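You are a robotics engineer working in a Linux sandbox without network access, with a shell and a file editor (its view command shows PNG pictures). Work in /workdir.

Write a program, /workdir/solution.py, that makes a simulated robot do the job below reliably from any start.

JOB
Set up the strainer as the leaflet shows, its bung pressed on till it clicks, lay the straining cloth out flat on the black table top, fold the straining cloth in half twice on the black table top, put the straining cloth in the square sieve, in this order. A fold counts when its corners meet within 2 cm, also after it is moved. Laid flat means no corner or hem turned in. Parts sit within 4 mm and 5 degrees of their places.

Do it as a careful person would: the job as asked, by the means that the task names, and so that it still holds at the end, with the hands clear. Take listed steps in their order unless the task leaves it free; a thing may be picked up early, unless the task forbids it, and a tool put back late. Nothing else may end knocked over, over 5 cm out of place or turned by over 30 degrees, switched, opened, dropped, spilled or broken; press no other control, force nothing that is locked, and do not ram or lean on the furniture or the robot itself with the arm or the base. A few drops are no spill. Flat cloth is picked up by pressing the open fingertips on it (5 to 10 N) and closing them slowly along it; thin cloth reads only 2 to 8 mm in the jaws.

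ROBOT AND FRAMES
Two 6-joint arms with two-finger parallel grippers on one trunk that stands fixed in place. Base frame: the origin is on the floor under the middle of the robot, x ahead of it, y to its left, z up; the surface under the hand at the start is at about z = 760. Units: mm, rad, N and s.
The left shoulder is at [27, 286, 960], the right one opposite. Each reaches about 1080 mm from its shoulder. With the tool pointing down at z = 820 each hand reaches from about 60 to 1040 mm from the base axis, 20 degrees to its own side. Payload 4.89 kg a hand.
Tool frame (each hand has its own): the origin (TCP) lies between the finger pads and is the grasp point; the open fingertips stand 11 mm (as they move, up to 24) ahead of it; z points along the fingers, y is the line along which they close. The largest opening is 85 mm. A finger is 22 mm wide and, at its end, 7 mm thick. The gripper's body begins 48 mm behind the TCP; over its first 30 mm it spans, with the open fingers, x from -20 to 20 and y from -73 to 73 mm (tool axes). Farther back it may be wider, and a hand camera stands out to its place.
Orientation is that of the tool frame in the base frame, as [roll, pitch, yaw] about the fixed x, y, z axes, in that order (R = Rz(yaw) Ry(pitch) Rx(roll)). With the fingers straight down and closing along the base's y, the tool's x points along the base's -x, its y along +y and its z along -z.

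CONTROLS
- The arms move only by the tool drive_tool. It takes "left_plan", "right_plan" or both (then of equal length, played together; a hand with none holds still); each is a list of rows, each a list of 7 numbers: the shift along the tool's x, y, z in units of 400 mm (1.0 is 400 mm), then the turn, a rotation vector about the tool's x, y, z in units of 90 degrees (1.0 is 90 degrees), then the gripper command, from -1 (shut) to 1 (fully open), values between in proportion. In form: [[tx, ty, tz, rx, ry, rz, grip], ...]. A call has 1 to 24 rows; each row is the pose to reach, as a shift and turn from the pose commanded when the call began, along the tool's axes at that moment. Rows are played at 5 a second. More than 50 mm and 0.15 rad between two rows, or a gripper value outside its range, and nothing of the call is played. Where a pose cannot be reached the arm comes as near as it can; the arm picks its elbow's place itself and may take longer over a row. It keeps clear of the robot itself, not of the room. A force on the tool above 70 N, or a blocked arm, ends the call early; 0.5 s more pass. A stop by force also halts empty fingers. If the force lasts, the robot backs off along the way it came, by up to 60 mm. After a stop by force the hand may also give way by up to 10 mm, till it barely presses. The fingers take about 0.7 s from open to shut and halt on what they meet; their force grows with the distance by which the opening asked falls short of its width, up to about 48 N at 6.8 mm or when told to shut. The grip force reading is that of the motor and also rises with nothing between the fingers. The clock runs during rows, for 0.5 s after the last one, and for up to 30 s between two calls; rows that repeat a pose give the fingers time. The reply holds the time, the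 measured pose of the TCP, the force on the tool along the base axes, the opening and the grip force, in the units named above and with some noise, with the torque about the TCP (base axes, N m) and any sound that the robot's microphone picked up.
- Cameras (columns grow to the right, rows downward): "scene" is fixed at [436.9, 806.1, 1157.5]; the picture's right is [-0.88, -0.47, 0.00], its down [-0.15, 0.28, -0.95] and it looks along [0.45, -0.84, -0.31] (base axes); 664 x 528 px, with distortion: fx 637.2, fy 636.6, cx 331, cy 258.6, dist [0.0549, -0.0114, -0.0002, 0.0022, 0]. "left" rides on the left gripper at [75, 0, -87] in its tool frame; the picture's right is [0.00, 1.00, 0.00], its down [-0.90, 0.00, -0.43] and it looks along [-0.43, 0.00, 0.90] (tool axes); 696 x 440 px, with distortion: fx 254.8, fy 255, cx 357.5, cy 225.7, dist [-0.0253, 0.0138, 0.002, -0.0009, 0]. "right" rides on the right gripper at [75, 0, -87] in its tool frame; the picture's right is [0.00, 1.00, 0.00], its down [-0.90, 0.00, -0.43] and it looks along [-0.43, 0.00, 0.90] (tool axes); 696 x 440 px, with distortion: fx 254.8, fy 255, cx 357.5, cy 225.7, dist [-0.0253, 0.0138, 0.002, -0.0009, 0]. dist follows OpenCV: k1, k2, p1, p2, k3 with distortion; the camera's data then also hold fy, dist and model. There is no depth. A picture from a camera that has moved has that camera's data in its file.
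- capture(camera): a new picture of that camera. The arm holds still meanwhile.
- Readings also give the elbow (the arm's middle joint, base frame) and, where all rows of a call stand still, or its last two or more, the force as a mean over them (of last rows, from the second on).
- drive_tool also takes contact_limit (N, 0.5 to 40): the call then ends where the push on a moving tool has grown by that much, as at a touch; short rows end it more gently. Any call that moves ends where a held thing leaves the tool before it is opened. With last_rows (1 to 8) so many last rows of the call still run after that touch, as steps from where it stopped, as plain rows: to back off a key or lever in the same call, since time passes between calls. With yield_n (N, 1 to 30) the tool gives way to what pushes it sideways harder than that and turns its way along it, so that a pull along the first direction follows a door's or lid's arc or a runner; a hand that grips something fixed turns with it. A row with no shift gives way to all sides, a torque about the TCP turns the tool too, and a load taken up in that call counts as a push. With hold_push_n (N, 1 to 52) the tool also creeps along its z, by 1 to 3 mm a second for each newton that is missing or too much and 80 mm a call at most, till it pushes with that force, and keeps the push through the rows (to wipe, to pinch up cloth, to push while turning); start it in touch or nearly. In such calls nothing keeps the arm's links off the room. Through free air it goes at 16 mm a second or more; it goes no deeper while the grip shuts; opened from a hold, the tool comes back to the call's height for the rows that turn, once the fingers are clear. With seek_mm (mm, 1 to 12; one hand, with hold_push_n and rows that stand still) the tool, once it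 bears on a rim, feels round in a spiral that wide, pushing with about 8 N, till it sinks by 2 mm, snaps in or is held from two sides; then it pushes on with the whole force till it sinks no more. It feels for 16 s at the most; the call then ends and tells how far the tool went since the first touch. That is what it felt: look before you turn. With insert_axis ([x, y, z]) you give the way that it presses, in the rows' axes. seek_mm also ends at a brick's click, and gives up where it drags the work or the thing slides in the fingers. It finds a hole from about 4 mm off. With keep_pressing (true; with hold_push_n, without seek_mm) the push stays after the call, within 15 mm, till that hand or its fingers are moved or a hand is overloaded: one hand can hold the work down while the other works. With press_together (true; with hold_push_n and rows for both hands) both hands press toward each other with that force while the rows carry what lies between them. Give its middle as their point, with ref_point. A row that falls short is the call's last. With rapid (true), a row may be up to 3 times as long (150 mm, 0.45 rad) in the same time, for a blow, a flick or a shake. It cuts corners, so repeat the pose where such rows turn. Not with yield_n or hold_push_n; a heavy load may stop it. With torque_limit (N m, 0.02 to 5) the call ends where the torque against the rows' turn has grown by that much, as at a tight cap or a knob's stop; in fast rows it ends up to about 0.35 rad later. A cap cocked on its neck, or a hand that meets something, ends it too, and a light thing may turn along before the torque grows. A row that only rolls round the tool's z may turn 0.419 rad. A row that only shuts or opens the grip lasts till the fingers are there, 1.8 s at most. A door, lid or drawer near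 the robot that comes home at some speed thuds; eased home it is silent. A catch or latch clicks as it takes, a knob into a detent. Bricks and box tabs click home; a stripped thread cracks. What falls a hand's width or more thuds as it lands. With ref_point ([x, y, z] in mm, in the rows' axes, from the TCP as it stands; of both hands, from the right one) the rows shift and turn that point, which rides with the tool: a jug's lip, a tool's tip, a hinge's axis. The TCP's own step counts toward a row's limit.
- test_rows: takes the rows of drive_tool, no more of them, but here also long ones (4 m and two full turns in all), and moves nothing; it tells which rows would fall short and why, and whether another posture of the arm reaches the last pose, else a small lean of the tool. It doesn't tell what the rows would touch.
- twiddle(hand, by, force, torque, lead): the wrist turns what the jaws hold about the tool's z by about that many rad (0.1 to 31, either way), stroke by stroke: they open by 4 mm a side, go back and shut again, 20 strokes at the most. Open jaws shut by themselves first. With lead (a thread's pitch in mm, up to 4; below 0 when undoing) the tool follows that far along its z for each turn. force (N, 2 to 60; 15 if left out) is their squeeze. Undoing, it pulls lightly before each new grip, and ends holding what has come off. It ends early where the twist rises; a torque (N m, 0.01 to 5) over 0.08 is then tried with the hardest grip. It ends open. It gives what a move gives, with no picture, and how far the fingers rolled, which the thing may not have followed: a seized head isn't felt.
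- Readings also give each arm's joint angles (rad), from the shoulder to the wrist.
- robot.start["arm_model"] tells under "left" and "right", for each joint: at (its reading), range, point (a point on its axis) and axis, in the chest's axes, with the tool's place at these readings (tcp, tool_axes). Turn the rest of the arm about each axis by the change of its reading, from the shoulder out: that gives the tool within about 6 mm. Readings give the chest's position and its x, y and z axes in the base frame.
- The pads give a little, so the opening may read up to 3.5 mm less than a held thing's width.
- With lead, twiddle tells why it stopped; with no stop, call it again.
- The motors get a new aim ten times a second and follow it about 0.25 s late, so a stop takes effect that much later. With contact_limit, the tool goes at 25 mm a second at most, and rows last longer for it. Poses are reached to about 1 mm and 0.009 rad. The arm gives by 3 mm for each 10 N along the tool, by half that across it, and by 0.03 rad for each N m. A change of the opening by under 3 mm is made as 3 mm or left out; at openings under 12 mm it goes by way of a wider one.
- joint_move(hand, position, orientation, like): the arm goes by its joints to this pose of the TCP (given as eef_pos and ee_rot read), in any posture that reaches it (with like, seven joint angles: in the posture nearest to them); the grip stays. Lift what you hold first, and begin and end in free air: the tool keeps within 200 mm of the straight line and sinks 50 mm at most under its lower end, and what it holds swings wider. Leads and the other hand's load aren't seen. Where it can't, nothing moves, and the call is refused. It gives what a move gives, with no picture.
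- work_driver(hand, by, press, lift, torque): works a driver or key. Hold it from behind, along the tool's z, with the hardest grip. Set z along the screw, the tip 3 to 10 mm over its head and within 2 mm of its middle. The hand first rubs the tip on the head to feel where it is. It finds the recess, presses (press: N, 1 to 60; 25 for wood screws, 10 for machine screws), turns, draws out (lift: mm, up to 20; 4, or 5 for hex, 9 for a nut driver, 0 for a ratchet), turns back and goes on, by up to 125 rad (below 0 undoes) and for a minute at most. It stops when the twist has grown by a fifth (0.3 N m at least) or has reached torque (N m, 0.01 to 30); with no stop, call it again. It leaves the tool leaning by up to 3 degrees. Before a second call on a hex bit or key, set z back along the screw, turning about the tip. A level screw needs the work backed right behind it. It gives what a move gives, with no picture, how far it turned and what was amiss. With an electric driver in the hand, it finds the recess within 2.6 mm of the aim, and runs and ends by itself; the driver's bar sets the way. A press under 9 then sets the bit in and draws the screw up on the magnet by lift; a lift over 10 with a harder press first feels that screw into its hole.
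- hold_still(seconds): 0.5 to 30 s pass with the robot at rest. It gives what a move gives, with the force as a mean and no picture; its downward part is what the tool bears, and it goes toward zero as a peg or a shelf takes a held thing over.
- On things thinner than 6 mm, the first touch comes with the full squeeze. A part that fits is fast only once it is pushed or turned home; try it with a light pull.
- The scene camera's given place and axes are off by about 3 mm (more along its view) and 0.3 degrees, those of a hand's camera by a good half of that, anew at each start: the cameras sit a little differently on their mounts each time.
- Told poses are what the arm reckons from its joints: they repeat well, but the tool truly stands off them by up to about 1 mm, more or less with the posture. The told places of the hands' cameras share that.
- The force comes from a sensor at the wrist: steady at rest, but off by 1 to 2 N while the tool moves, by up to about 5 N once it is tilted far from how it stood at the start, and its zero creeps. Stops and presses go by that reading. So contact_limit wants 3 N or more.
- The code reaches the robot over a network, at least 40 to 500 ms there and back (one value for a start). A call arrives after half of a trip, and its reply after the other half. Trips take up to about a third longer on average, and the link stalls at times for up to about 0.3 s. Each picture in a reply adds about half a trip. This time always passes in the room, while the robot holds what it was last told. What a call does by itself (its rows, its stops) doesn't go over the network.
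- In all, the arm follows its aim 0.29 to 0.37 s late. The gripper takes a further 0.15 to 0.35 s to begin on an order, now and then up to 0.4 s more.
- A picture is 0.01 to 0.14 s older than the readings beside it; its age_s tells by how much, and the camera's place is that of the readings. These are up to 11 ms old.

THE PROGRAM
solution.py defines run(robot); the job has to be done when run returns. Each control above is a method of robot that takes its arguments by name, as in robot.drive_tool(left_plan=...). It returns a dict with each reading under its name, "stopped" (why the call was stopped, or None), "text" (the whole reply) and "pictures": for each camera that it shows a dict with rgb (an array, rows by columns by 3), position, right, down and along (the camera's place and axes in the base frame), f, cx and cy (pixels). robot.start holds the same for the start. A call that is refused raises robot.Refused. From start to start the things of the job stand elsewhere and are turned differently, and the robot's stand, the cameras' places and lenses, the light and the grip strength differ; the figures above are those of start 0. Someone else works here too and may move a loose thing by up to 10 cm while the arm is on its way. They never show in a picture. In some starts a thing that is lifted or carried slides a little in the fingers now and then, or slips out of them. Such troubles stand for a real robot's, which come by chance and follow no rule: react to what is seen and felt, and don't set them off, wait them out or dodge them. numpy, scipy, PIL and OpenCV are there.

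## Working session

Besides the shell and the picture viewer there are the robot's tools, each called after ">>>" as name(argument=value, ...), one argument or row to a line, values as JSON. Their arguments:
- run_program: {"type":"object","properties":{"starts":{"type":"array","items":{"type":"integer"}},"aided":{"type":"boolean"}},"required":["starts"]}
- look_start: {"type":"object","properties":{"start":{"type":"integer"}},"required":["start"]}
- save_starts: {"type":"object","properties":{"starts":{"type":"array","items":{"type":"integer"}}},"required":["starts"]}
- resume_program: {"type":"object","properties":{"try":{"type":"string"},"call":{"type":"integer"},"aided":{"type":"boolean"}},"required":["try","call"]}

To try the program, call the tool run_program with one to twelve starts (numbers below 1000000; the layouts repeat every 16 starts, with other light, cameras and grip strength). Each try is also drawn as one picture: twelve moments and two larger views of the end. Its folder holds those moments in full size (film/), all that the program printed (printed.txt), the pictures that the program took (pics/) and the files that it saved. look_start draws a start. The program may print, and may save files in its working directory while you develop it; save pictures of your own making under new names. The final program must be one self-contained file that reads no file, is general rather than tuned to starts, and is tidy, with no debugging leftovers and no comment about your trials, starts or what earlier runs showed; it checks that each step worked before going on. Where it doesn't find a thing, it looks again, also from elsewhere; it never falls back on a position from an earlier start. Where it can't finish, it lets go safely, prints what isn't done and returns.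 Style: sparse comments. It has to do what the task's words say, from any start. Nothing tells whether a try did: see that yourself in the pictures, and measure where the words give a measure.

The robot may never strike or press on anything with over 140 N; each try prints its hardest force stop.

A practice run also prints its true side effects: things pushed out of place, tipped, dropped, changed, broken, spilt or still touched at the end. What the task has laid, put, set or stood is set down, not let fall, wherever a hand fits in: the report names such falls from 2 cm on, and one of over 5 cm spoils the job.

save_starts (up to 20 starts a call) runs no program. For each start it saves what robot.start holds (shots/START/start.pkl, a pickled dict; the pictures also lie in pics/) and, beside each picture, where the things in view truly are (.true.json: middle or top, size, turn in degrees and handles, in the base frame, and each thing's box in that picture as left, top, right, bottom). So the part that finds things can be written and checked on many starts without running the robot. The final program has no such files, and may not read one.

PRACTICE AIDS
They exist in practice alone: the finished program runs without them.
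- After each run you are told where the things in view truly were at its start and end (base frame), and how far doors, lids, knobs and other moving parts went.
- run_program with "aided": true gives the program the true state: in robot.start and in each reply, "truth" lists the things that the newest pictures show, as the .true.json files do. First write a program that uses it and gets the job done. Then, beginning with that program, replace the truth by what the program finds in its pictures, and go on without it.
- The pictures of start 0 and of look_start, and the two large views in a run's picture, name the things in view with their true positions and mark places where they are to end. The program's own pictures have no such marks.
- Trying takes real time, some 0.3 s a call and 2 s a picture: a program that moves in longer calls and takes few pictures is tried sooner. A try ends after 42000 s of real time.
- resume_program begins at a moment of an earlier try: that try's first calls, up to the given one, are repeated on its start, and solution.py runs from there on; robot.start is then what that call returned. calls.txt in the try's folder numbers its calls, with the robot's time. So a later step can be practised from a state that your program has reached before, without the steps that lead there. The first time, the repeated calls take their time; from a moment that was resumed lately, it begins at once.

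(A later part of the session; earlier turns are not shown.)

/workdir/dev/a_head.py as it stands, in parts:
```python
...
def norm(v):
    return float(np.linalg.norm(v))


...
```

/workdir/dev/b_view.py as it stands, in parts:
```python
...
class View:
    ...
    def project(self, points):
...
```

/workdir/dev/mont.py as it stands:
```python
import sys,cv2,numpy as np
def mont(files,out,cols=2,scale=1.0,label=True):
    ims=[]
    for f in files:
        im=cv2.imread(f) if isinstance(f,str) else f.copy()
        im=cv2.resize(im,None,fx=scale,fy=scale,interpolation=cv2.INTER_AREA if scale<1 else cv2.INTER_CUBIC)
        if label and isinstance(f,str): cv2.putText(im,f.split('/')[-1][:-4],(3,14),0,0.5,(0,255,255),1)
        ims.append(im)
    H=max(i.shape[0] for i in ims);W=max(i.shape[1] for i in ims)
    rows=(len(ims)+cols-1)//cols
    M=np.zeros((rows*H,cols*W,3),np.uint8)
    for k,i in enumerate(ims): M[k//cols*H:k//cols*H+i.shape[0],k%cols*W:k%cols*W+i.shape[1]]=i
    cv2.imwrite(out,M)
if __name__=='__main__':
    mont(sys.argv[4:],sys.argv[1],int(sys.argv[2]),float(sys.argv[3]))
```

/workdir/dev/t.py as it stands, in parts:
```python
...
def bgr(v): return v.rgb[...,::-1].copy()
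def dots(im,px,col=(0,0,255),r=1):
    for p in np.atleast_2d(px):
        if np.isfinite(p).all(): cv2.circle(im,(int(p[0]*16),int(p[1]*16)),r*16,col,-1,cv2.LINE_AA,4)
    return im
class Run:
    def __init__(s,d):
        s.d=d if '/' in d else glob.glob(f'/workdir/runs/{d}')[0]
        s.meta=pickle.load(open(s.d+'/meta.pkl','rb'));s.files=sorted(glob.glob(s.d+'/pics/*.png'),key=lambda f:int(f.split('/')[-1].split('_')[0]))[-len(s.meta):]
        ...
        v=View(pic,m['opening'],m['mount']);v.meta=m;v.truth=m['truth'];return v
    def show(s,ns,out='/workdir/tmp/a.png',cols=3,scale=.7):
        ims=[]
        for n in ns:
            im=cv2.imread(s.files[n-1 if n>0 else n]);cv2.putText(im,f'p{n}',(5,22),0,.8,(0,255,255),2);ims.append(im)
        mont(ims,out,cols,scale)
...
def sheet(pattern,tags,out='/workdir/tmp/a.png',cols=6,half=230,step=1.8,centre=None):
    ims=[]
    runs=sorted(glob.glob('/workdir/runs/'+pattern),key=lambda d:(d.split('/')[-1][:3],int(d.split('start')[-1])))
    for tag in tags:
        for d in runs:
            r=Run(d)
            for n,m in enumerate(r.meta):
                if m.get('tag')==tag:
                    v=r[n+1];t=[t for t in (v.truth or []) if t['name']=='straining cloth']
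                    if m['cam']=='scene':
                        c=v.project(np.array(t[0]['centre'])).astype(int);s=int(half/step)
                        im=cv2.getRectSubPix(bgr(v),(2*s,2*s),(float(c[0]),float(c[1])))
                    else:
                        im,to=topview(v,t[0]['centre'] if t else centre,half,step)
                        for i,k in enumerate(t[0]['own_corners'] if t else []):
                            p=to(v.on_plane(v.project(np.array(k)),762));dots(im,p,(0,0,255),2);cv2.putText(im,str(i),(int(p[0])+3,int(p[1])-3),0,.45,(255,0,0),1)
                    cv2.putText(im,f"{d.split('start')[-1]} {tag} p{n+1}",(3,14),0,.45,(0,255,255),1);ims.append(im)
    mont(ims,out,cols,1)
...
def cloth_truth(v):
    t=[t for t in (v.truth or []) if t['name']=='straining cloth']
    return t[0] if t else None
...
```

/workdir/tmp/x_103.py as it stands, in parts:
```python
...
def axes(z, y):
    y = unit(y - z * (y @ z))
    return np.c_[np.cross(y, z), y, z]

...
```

```bash
cd /workdir; cat > dev/tr.py <<'E'
from t import *
def transfers(pattern,out='/workdir/tmp/a.png',tags=('lifted','over','laid','sieve','close'),px=250):
    ims=[]
    for d in sorted(glob.glob('/workdir/runs/'+pattern)):
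        r=Run(d)
        for n,m in enumerate(r.meta):
            if m.get('tag')!=tags[0]: continue
            row=[];k=n;txt=[]
            for tag in tags:
                while k<len(r.meta) and r.meta[k].get('tag')!=tag: k+=1
                if k>=len(r.meta): row.append(np.zeros((px,px,3),np.uint8));continue
                v=r[k+1];t=cloth_truth(v);k+=1
                if t is None: row.append(np.zeros((px,px,3),np.uint8));continue
                K=np.array(t['own_corners']);c0=K.mean(0) if tag=='close' else np.array(t['centre']);c=v.project(c0)
                size=int(v.K[0,0]*(110 if tag=='close' else 270)/((c0-v.pos)@v.axes[2]))
                im=cv2.resize(cv2.getRectSubPix(bgr(v),(size,size),(float(c[0]),float(c[1]))),(px,px),interpolation=cv2.INTER_CUBIC)
                for i,q in enumerate(K):
                    p=(v.project(q)-c)*px/size+px/2;dots(im,p,(0,0,255),2);cv2.putText(im,str(i),(int(p[0])+3,int(p[1])-3),0,.4,(255,0,0),1)
                gap=int(max(norm(p-q) for p in K for q in K))
                cv2.putText(im,f"{d.split('start')[-1]} p{k} {tag} {gap}",(3,14),0,.5,(0,255,255),1);row.append(im)
            ims+=row
    mont(ims,out,len(tags),1)
E
dev/py <<'E'
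from tr import *
transfers('126_start[34]*',px=330)
transfers('126_start1*','/workdir/tmp/b.png',px=330)
E
grep -h pinched runs/126_start{58,118,121,117,115}/log.txt | sed -E 's/.*pinched //; s/[^0-9. ]//g' | tr '\n' '|'
```

```text
 0.0  3.5| 1.0  3.8| 1.8  2.4| 1.8  0.0| 2.4  1.8| 1.8  1.0| 2.4  2.1| 2.1  0.0| 2.8  2.1| 1.0  1.8| 2.1  2.1| 1.8  2.1| 2.8  2.4| 0.0  1.8| 0.0  1.9| 0.0  5.5| 1.7  2.4| 1.9  0.7| 1.9  0.0| 1.9  1.9| 1.9  1.7| 1.9  1.9| 1.7  1.9| 2.4  1.7| 2.4  1.9| 0.0  1.4| 1.4  2.2| 1.4  1.4| 1.4  2.2| 1.4  2.2| 2.2  2.5| 2.5  2.2| 0.7  2.2| 2.2  2.2| 0.0  1.4| 2.2  1.4| 1.4  2.9| 2.5  0.0| 1.4  2.9| 1.4  2.5| 1.4  1.4| 2.2  2.2| 2.2  2.2| 2.1  2.1| 2.1  2.3| 1.6  2.1| 2.1  2.1| 3.1| 2.1  1.6| 0.0  8.8| 1.6  2.9| 1.6  1.6| 2.3  2.1| 2.9  2.1| 2.1  2.1|
```

View /workdir/tmp/a.png

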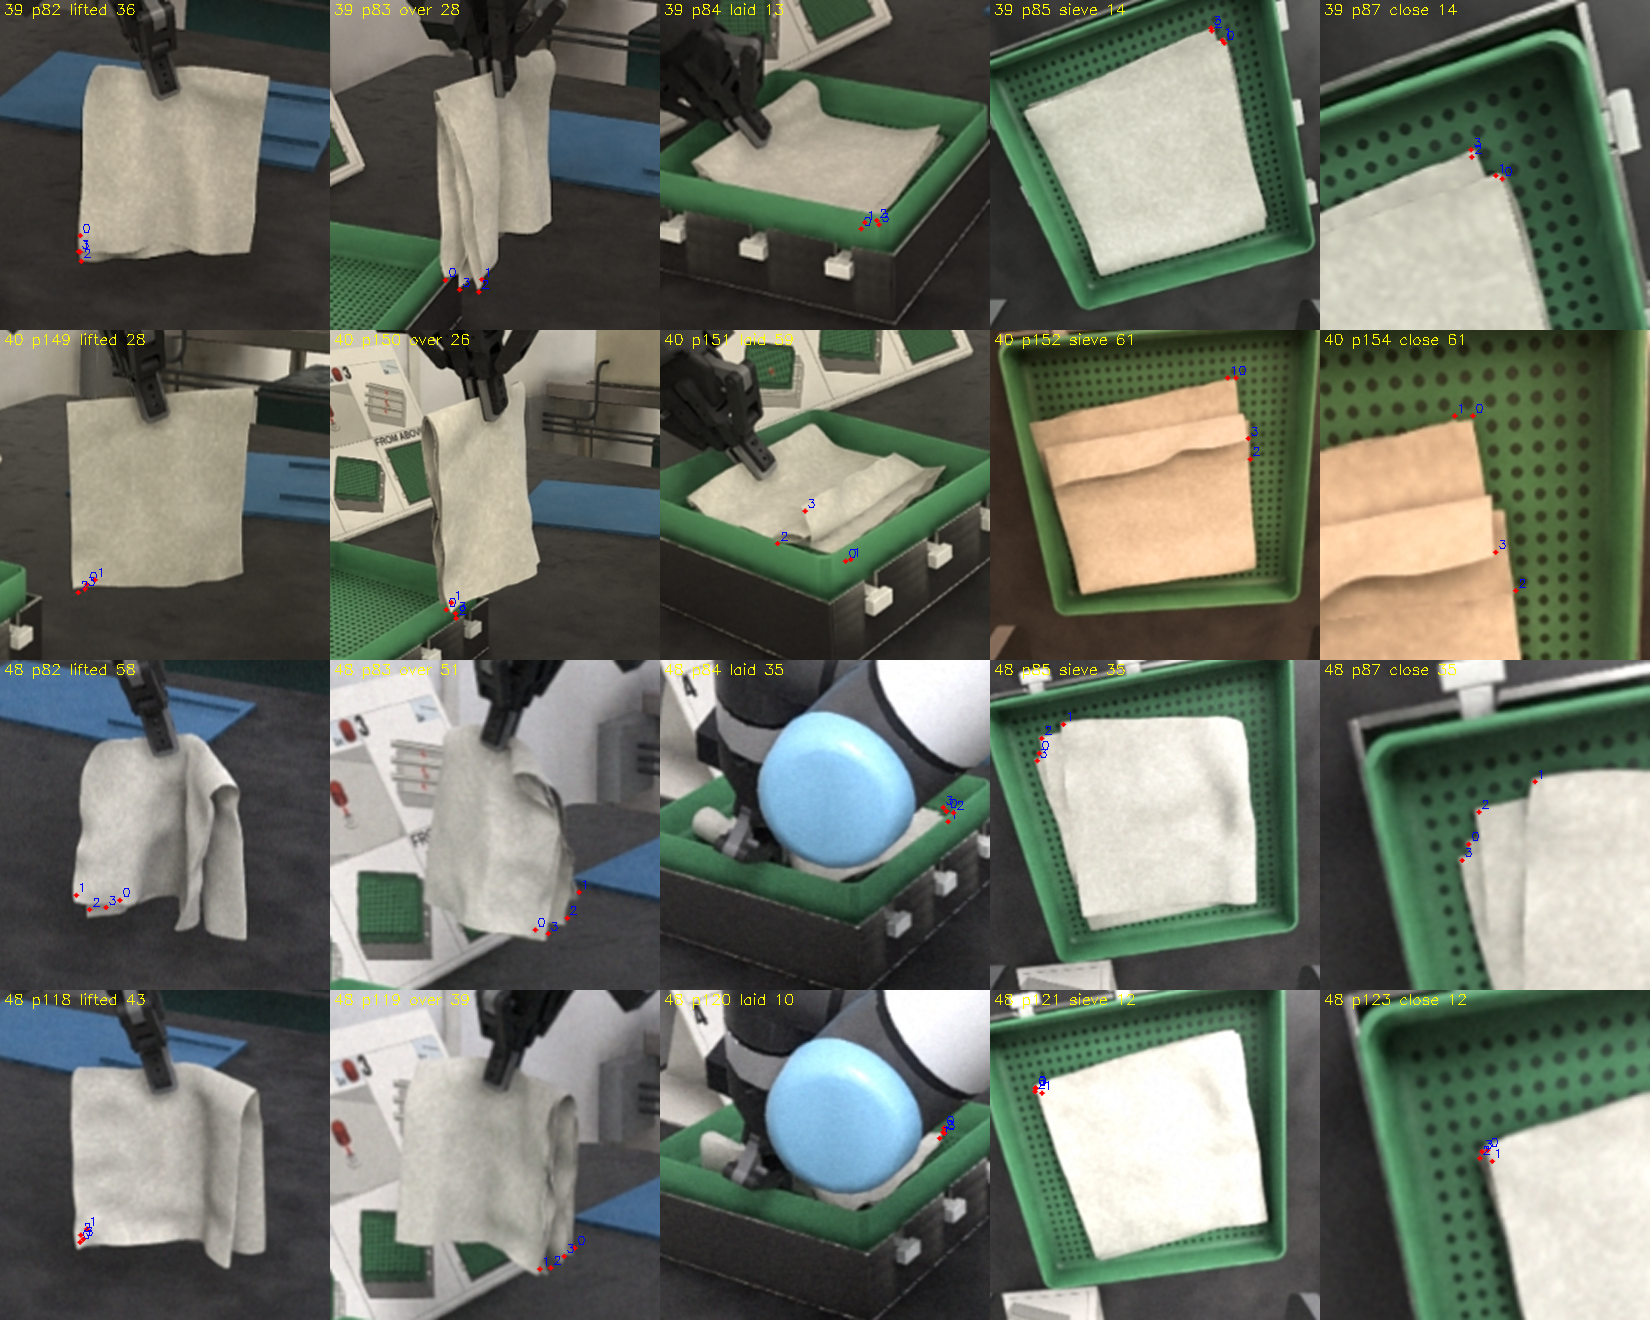

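View /workdir/tmp/b.png

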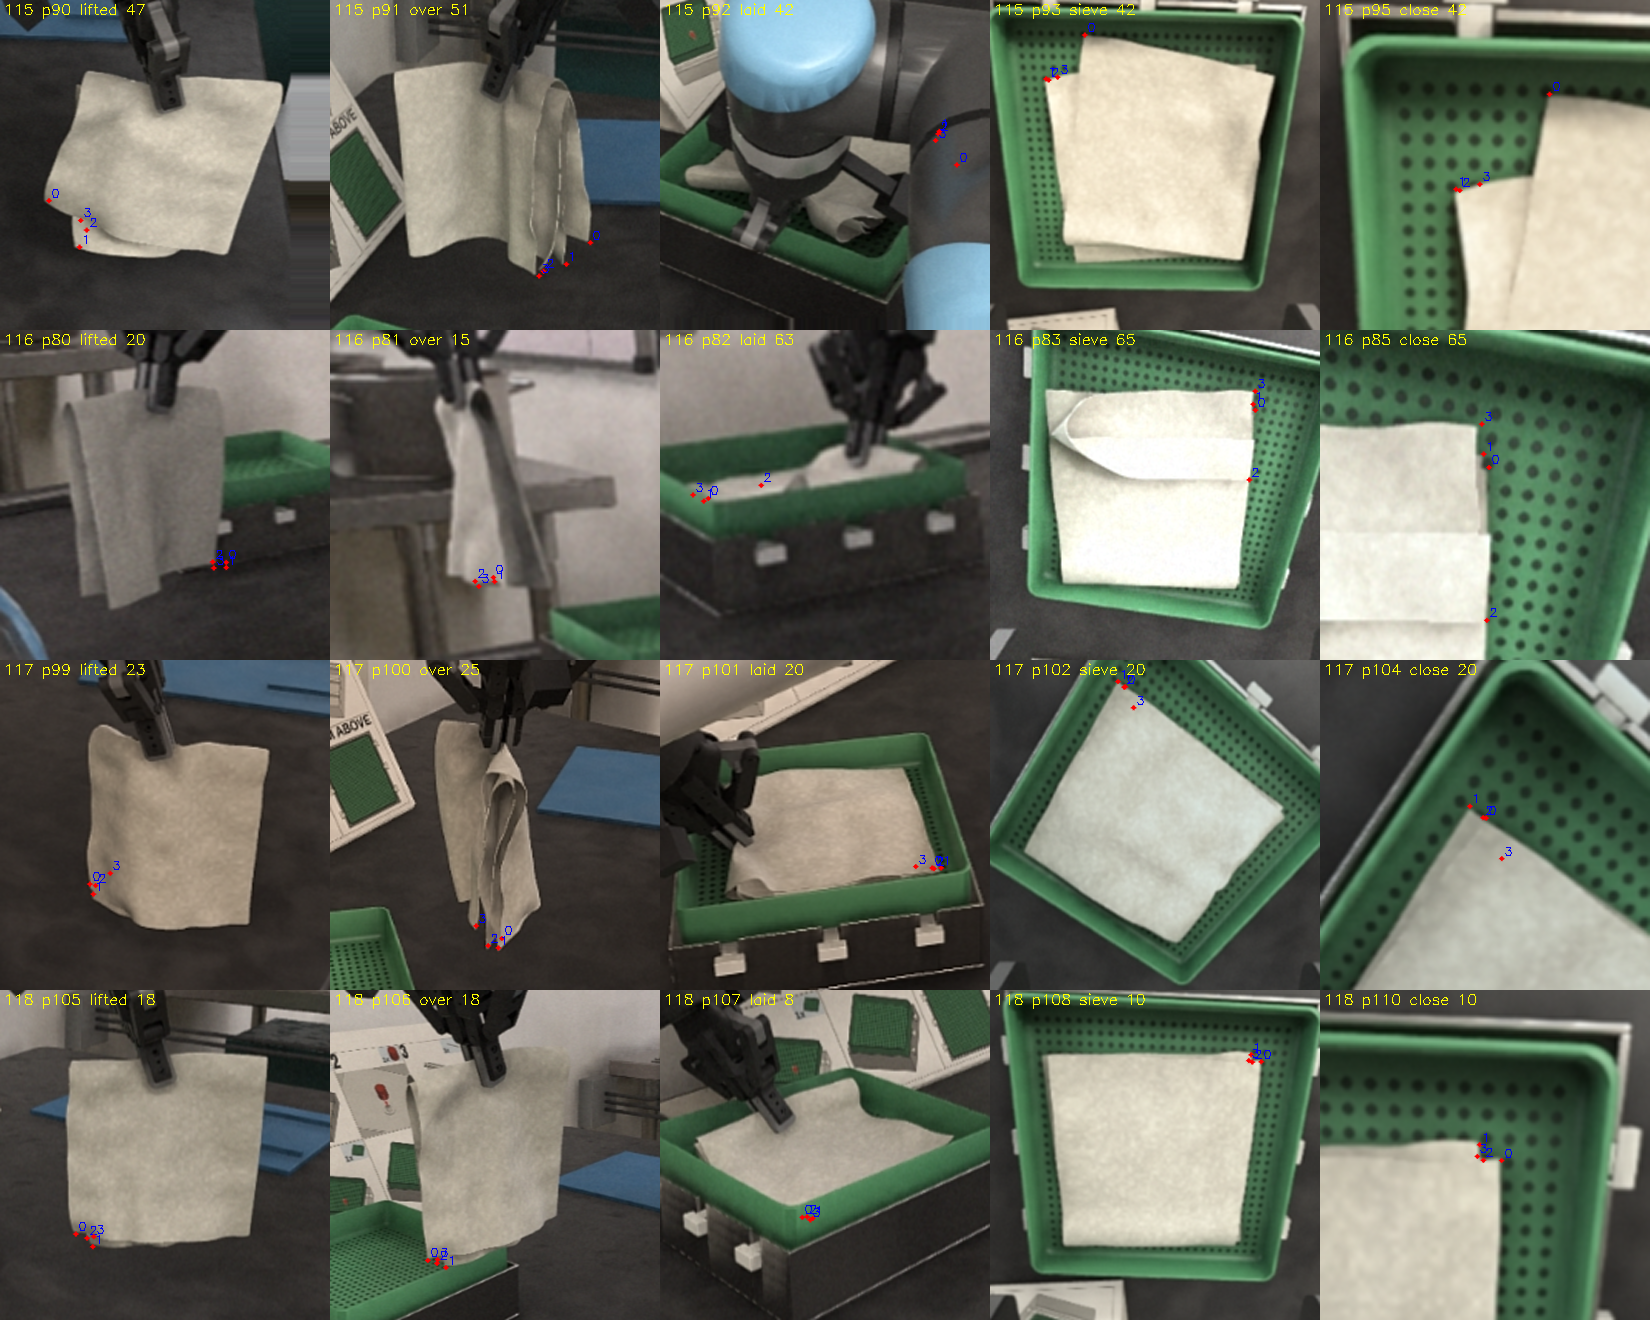

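```bash
cd /workdir && dev/py <<'E'
ims=[]
for s,ns in ((113,[79,80,81,86,87,88,93,94,95]),(115,[87,88,89]),(121,[82,83,84]),(118,[102,103,104])):
    r=Run(f'126_start{s}')
    for n in ns:
        v=r[n]
        if v.meta['cam']=='scene':
            t=cloth_truth(v);c=v.project(np.array(t['centre']));im=cv2.resize(cv2.getRectSubPix(bgr(v),(260,164),(float(c[0]),float(c[1]))),(696,440),interpolation=cv2.INTER_CUBIC)
        else: im=bgr(v)
        cv2.putText(im,f'{s} p{n}',(5,22),0,.8,(0,255,255),2);ims.append(im)
mont(ims,'/workdir/tmp/a.png',3,.62)
E
```

```text
(no output)
```

View /workdir/tmp/a.png

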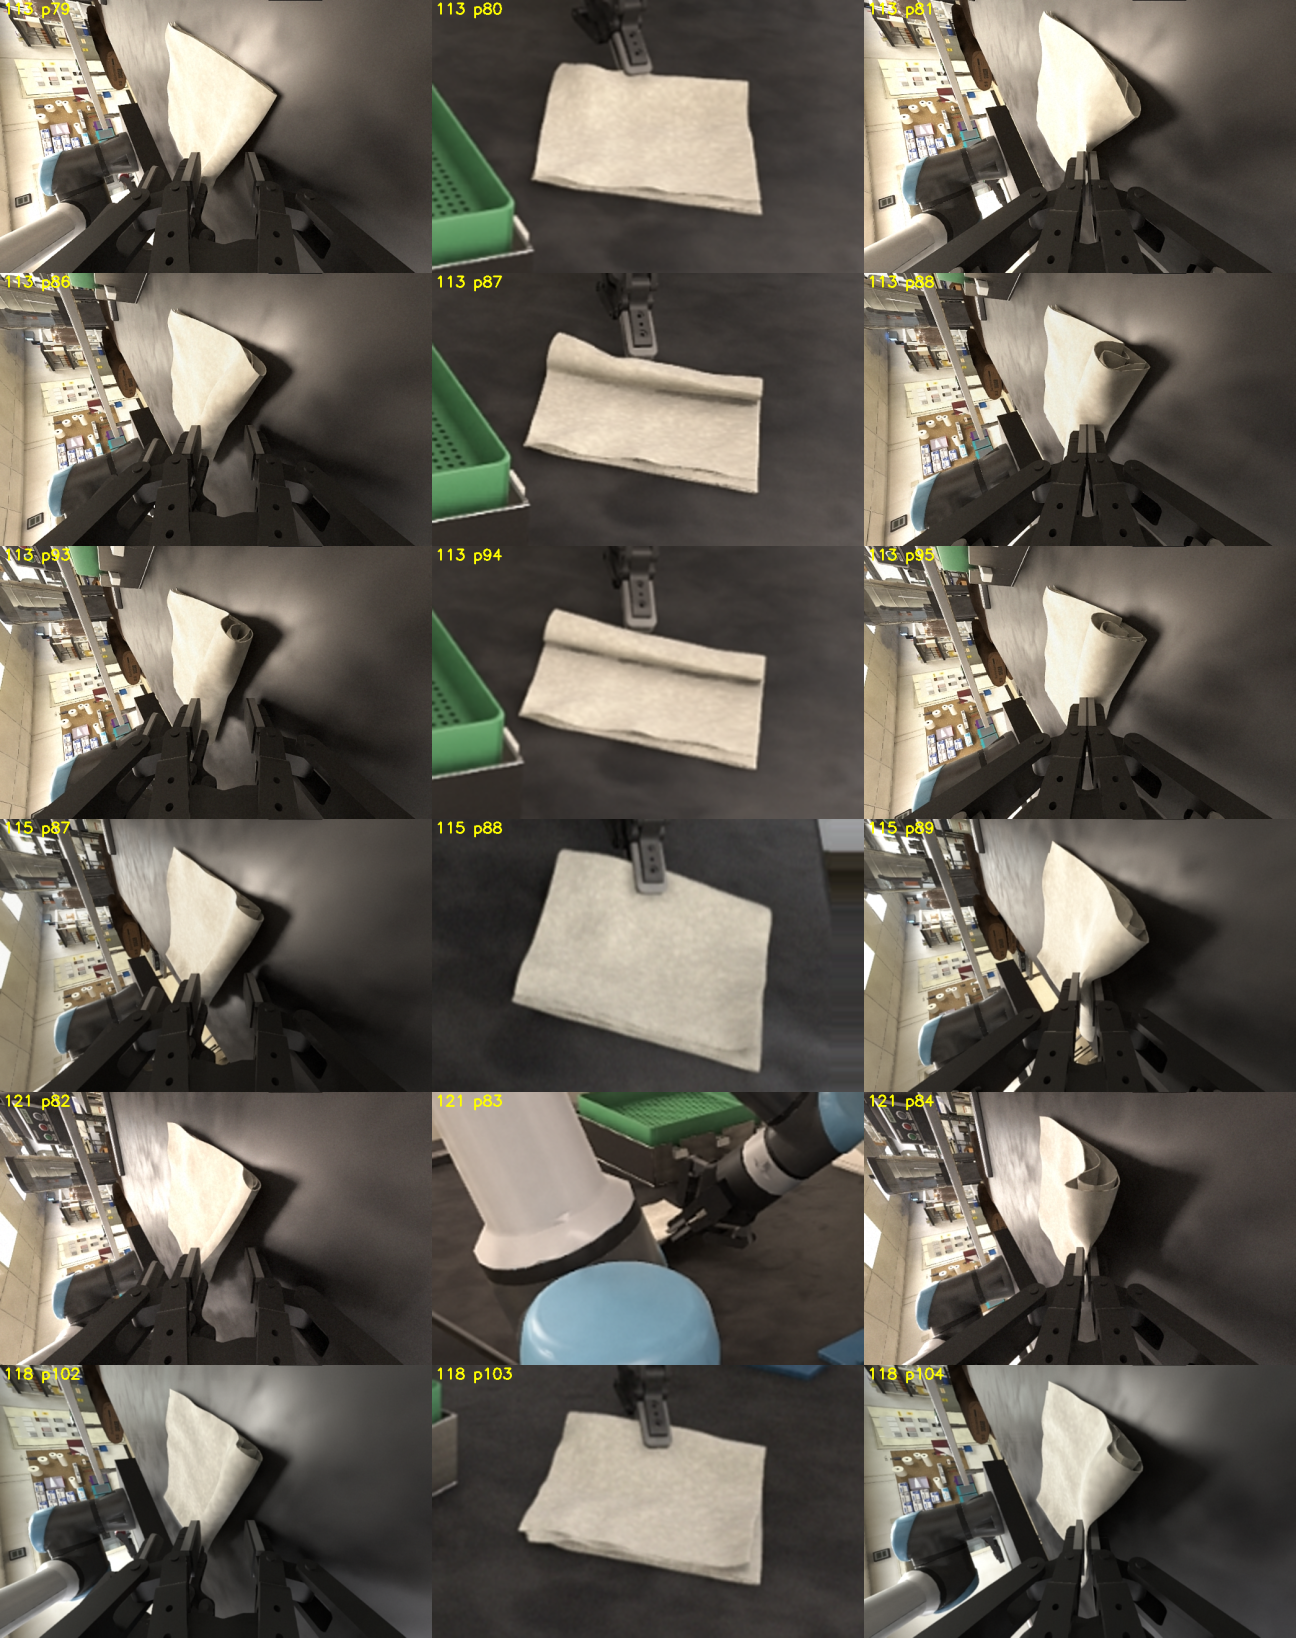

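```bash
cd /workdir && sed -n '/def scoop/,/def withdraw/p' tmp/dev_115/h_cloth.py; sed -n 1,15p dev/e_arms.py; sed -n 55,176p dev/e_arms.py; cat tmp/k3.py
```

```text
    def scoop(self, place, inward):
        """A fresh fold stands off the table as a roll. A slanted finger goes under it, and the jaws shut on its faces.

        The fold is then raised and the fingers slide further in, for the inner layer would drop out of a shallow grip."""
        arms, ridge = self.arms, np.cross(inward, UP)
        poses = self.reach_for(*([[Spot(place + inward * 2, ridge, 36, slant=ridge * slant)]] for slant in (0.9, 0.75, 0.6)), orders=[["left"]])
        self.touch(poses)
        arms.move("left", arms.pos("left") + UP * 0.8 + inward * (30 + 3 * self.setbacks), step=4.0)
        self.shut_on(arms.pos("left") - on_lower_tip(np.zeros(3), arms.rot("left"), 36))
        log("STATE scooped", state(self))
        for _ in range(2):
            if not arms.holds("left"):
                break
            along = arms.rot("left")[:, 2]
            with suppress(Slipped):
                arms.move("left", arms.pos("left") + UP * 17 + inward * 4, step=6.0)
            with suppress(Slipped):
                self.clamp("left", (14, 26, 26))
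            arms.move("left", arms.pos("left") - along * 17 / along[2], None, 26.0, step=5.0)
            self.clamp("left", (18, 13, 0, 0))
            log("STATE deeper", state(self, "left"))
            if arms.width("left") > FOUR_LAYERS:
                return
        self.withdraw()
        raise Mishap("the fingers didn't get hold of all layers")

    def withdraw(self):

# ---------------------------------------------------------------- the arms

def gripper_points(opening):
    """Points on the skin of the gripper and its camera, in the tool's frame."""
    w, tip = opening / 2, tip_length(opening)
    layers = [(tip, 11, w, w + 7), (tip - 22, 12, w, w + 14), (tip - 44, 16, w, w + 26), (tip - 62, 20, 0, max(w + 31, 52))]
    points = [[x, s * y, z] for z, half, inner, outer in layers for s in (-1, 1)
              for x in (-half, 0, half) for y in np.linspace(inner, outer, 3)]
    ring = np.array([toward(a) for a in np.arange(12) * np.pi / 6])
    camera = box_corners((50, 75, 98), (-24, 0, 24), (-72, -115))
    return np.vstack([points, ring * 44 - UP * 75, ring * 46 - UP * 140, ring * 62 - UP * 200, camera])


class Arms:
    def azimuth(self, hand, p, R):
        """The direction of the arm's plane."""
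        wrist = p - 242 * R[:, 2] - self.base[hand]
        aside = np.arcsin(min(133 / max(norm(wrist[:2]), 1), 1))
        return bearing(wrist) + (aside if hand == "left" else -aside)

    def slack(self, hand, p, R):
        """How many mm, roughly, the pose lies within the arm's reach; below 0 if outside."""
        wrist = p - 242 * R[:, 2] - self.base[hand]
        azimuth = self.azimuth(hand, p, R)
        out, across = toward(azimuth), toward(azimuth + np.pi / 2)
        elbow_side = wrist - 100 * unit(np.cross(R[:, 2], across))
        span = np.hypot(elbow_side @ out, elbow_side[2])
        twist = abs(wrap(heading_of(R) - azimuth))
        shoulder = self.base[OTHER[hand]] - self.base[hand] + [37, 133 if hand == "left" else -133, 0]
        trunk = min(norm(wrist[:2]) - BODY_CLEAR, norm((wrist - shoulder)[:2]) - 150, wrist[0] - 50)
        return min(803 - span, span - 200, trunk, 400 * (2.9 - twist))

    def balls(self, hand, p, R):
        """The hand, wrist and forearm as balls: x, y, z and radius."""
        azimuth = self.azimuth(hand, p, R)
        out, across = toward(azimuth), toward(azimuth + np.pi / 2)
        wrist = p - 242 * R[:, 2]
        link = wrist - 104 * unit(np.cross(R[:, 2], across))
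        cuff = link + across * (135 if hand == "left" else -135)
        reach = cuff - self.base[hand]
        rise = np.arctan2(reach[2], reach @ out) + np.arccos(min((norm(reach) ** 2 + 26961) / (850 * norm(reach)), 1))
        elbow = self.base[hand] + 425 * (out * np.cos(rise) + UP * np.sin(rise))
        camera = p + R @ CAMERA_AT
        parts = [(p + R @ [0, 22, 0], p + R @ [0, -22, 0], 14), (p + R @ [0, 48, -55], p + R @ [0, -48, -55], 26),
                 (camera, camera, 24), (p - 95 * R[:, 2], wrist - 20 * R[:, 2], 43),
                 (wrist, link, LINK_RADIUS), (link, cuff, LINK_RADIUS), (cuff, elbow, LINK_RADIUS + 1)]
        return np.vstack([np.linspace(np.r_[a, r], np.r_[b, r], int(norm(b - a) / 25) + 2) for a, b, r in parts])

    def gap(self, poses, leeway=0.0):
        """The least distance between the arms; a hand without a pose stays where it is. Between the two grippers the leeway is added."""
        a, b = (self.balls(h, *poses.get(h, (self.pos(h), self.rot(h)))[:2]) for h in HANDS)
        distances = np.linalg.norm(a[:, None, :3] - b[:, :3], axis=2) - a[:, None, 3] - b[:, 3]
        return float((distances + leeway * np.outer(a[:, 3] < LINK_RADIUS, b[:, 3] < LINK_RADIUS)).min())

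    def least_gap(self, paths, leeway=0.0):
        return min(self.gap(dict(zip(paths, poses)), leeway) for poses in zip(*paths.values()))

    def clearance(self, p, R, points, heights):
        world = p + points @ R.T
        return float((world[:, 2] - self.table.grid.value(heights, world, TABLE)).min())

    def plans(self, paths):
        plans = {}
        for hand, path in paths.items():
            p0, R0, rotvec, rows = self.pos(hand), self.rot(hand), np.zeros(3), []
            for p, R, opening in path:
                short = Rotation.from_matrix(R0.T @ R).as_rotvec()
                rotvec = min((short, short - 2 * np.pi * unit(short)), key=lambda v, last=rotvec: norm(v - last))
                rows.append(np.r_[R0.T @ (p - p0) / 400, rotvec / (np.pi / 2), np.clip(opening / 42.5 - 1, -1, 1)].tolist())
            plans[hand + "_plan"] = rows
        return plans

    def reaches(self, ways):
        """Whether the hands can go through these waypoints together."""
        paths = self.rows(ways, 40.0, 0.16)
        if self.least_gap(paths) < min(ARM_GAP - 6, self.gap({}) - 1):
            return False
        count = max(len(path) for path in paths.values())
        picks = np.unique(np.linspace(0, count - 1, 24).round().astype(int))
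        try:
            reply = self.robot.test_rows(**self.plans({h: [path[k] for k in picks] for h, path in paths.items()}))
        except self.robot.Refused:
            return False
        return "fall short" not in reply["text"]

    def play(self, paths, **options):
        """Runs lists of (position, rotation, opening). True if a touch ended them."""
        count = max(len(path) for path in paths.values())
        for first in range(0, count, 24):
            part = {hand: [path[min(k, len(path) - 1)] for k in range(first, min(first + 24, count))]
                    for hand, path in paths.items()}
            plans = self.plans(part)
            self.trail = self.trail[-11:] + [{hand: [(self.pos(hand), self.rot(hand))] for hand in HANDS}]
            self.asked.update({hand: rows[-1][2] for hand, rows in part.items()})
            try:
                self.now = self.robot.drive_tool(**plans, **options)
            except self.robot.Refused as refusal:
                self.rest()
                raise Mishap(f"a move was refused: {refusal}")
            self.sounds += " ".join(line for line in self.now["text"].splitlines() if line.startswith("heard"))
            why = self.now["stopped"]
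            if why and ("as much as was asked" in why or "seek_mm" in options):
                return True
            if why:
                raise (Slipped if "left the tool" in why else Mishap)(why)
            for hand, path in paths.items():
                goal = path[min(first + 24, len(path)) - 1][0]
                short = any(key.startswith(hand + " hand out of reach") for key in self.now)
                if short and norm(self.pos(hand) - goal) > (10 if first + 24 >= count else 25):
                    raise Mishap(f"the {hand} hand can't get there")
        return False

    def rows(self, ways, step, angle=0.13):
        """Even rows through each hand's waypoints (position, rotation, opening); None keeps a value."""
        paths = {hand: [] for hand in ways}
        last = {hand: (self.pos(hand), self.rot(hand), self.asked[hand]) for hand in ways}
        for stage in zip(*ways.values()):
            legs, count = {}, 1
            for hand, way in zip(ways, stage):
                p0, R0, _ = last[hand]
                way = (*way, None, None)[:3]
                p, R, opening = (old if new is None else new for old, new in zip(last[hand], way))
                p = np.asarray(p, float)
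                a0, a1 = self.azimuth(hand, p0, R0), self.azimuth(hand, p, R)
                swing = wrap(heading_of(R) - a1) - wrap(heading_of(R0) - a0) + wrap(a1 - a0)
                tilt = Rotation.from_matrix(R0.T @ turn(-UP * swing) @ R).as_rotvec()
                legs[hand], last[hand] = (p0, R0, p, swing, tilt, opening), (p, R, opening)
                count = max(count, norm(p - p0) / step, np.hypot(swing, norm(tilt)) / angle)
            count = int(np.ceil(count))
            for hand, (p0, R0, p, swing, tilt, opening) in legs.items():
                paths[hand] += [(p0 + (p - p0) * f, turn(UP * swing * f) @ R0 @ turn(tilt * f), opening)
                                for f in np.arange(1, count + 1) / count]
        return paths

    def move_all(self, ways, step=44.0, **options):
        return self.play(self.rows(ways, step), **options)
import sys
log=lambda *a:None
from scipy.spatial.distance import cdist
for L in range(16):
  for dy in (0,):
    job=kin_job(LAYOUTS[L]);arms=job.arms;job.span=266
    r=job.runways((312,312),80,np.pi+np.radians([0,8,-8,16,-16,25,-25]))[0]
    c=square(r.centre,bearing(r.way)+dy,312)
    def free():
        held=at(arms.tip("right"),TABLE)
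        along, inward = -job.crease, np.cross(job.crease, UP)
        arms.look=lambda h:type("V",(),dict(grey=np.ones(3),sample=lambda s,*a:np.zeros(4)))()
        arms.inspect("left", job.cloth, 0.0, 420, 75)
        k=held+along*HEM_OUT-inward*GRIP_IN
        job.doubled_outline=lambda v:([k,k+inward*312],0)
        return k,k+inward*312
    job.free_corners=free
    job.is_bare=lambda *a:True
    out=[]
    def wrapf(name):
        f=getattr(job,name)
        def g(*a,**k):
            v=f(*a,**k); b={k[0]:v for k,v in bad(job).items()}
            if b: out.append((name,b))
            return v
        setattr(job,name,g)
    for n in ('fold_once','release_crease','grip_corner','turn_over','grip_fold','put_in_sieve'): wrapf(n)
    try:
        job.fold_twice(c,np.zeros(4))
        job.two_layers=2;arms.look=lambda h:None
        arms.move_all({h: arms.route(h,*(arms.eye_pose(h,job.cloth+[0,s*115,0],0.0,440,95) or arms.home(h)),85.0) for h,s in zip(HANDS,(1,-1))});bad(job)
        cc=square(job.cloth,bearing(job.crease),156)
        job.put_in_sieve(cc)
    except Mishap as e: out.append(('FAIL',str(e)))
    print(L,dy,job.cloth[:2].round(),round(bearing(job.crease),2),out)
```

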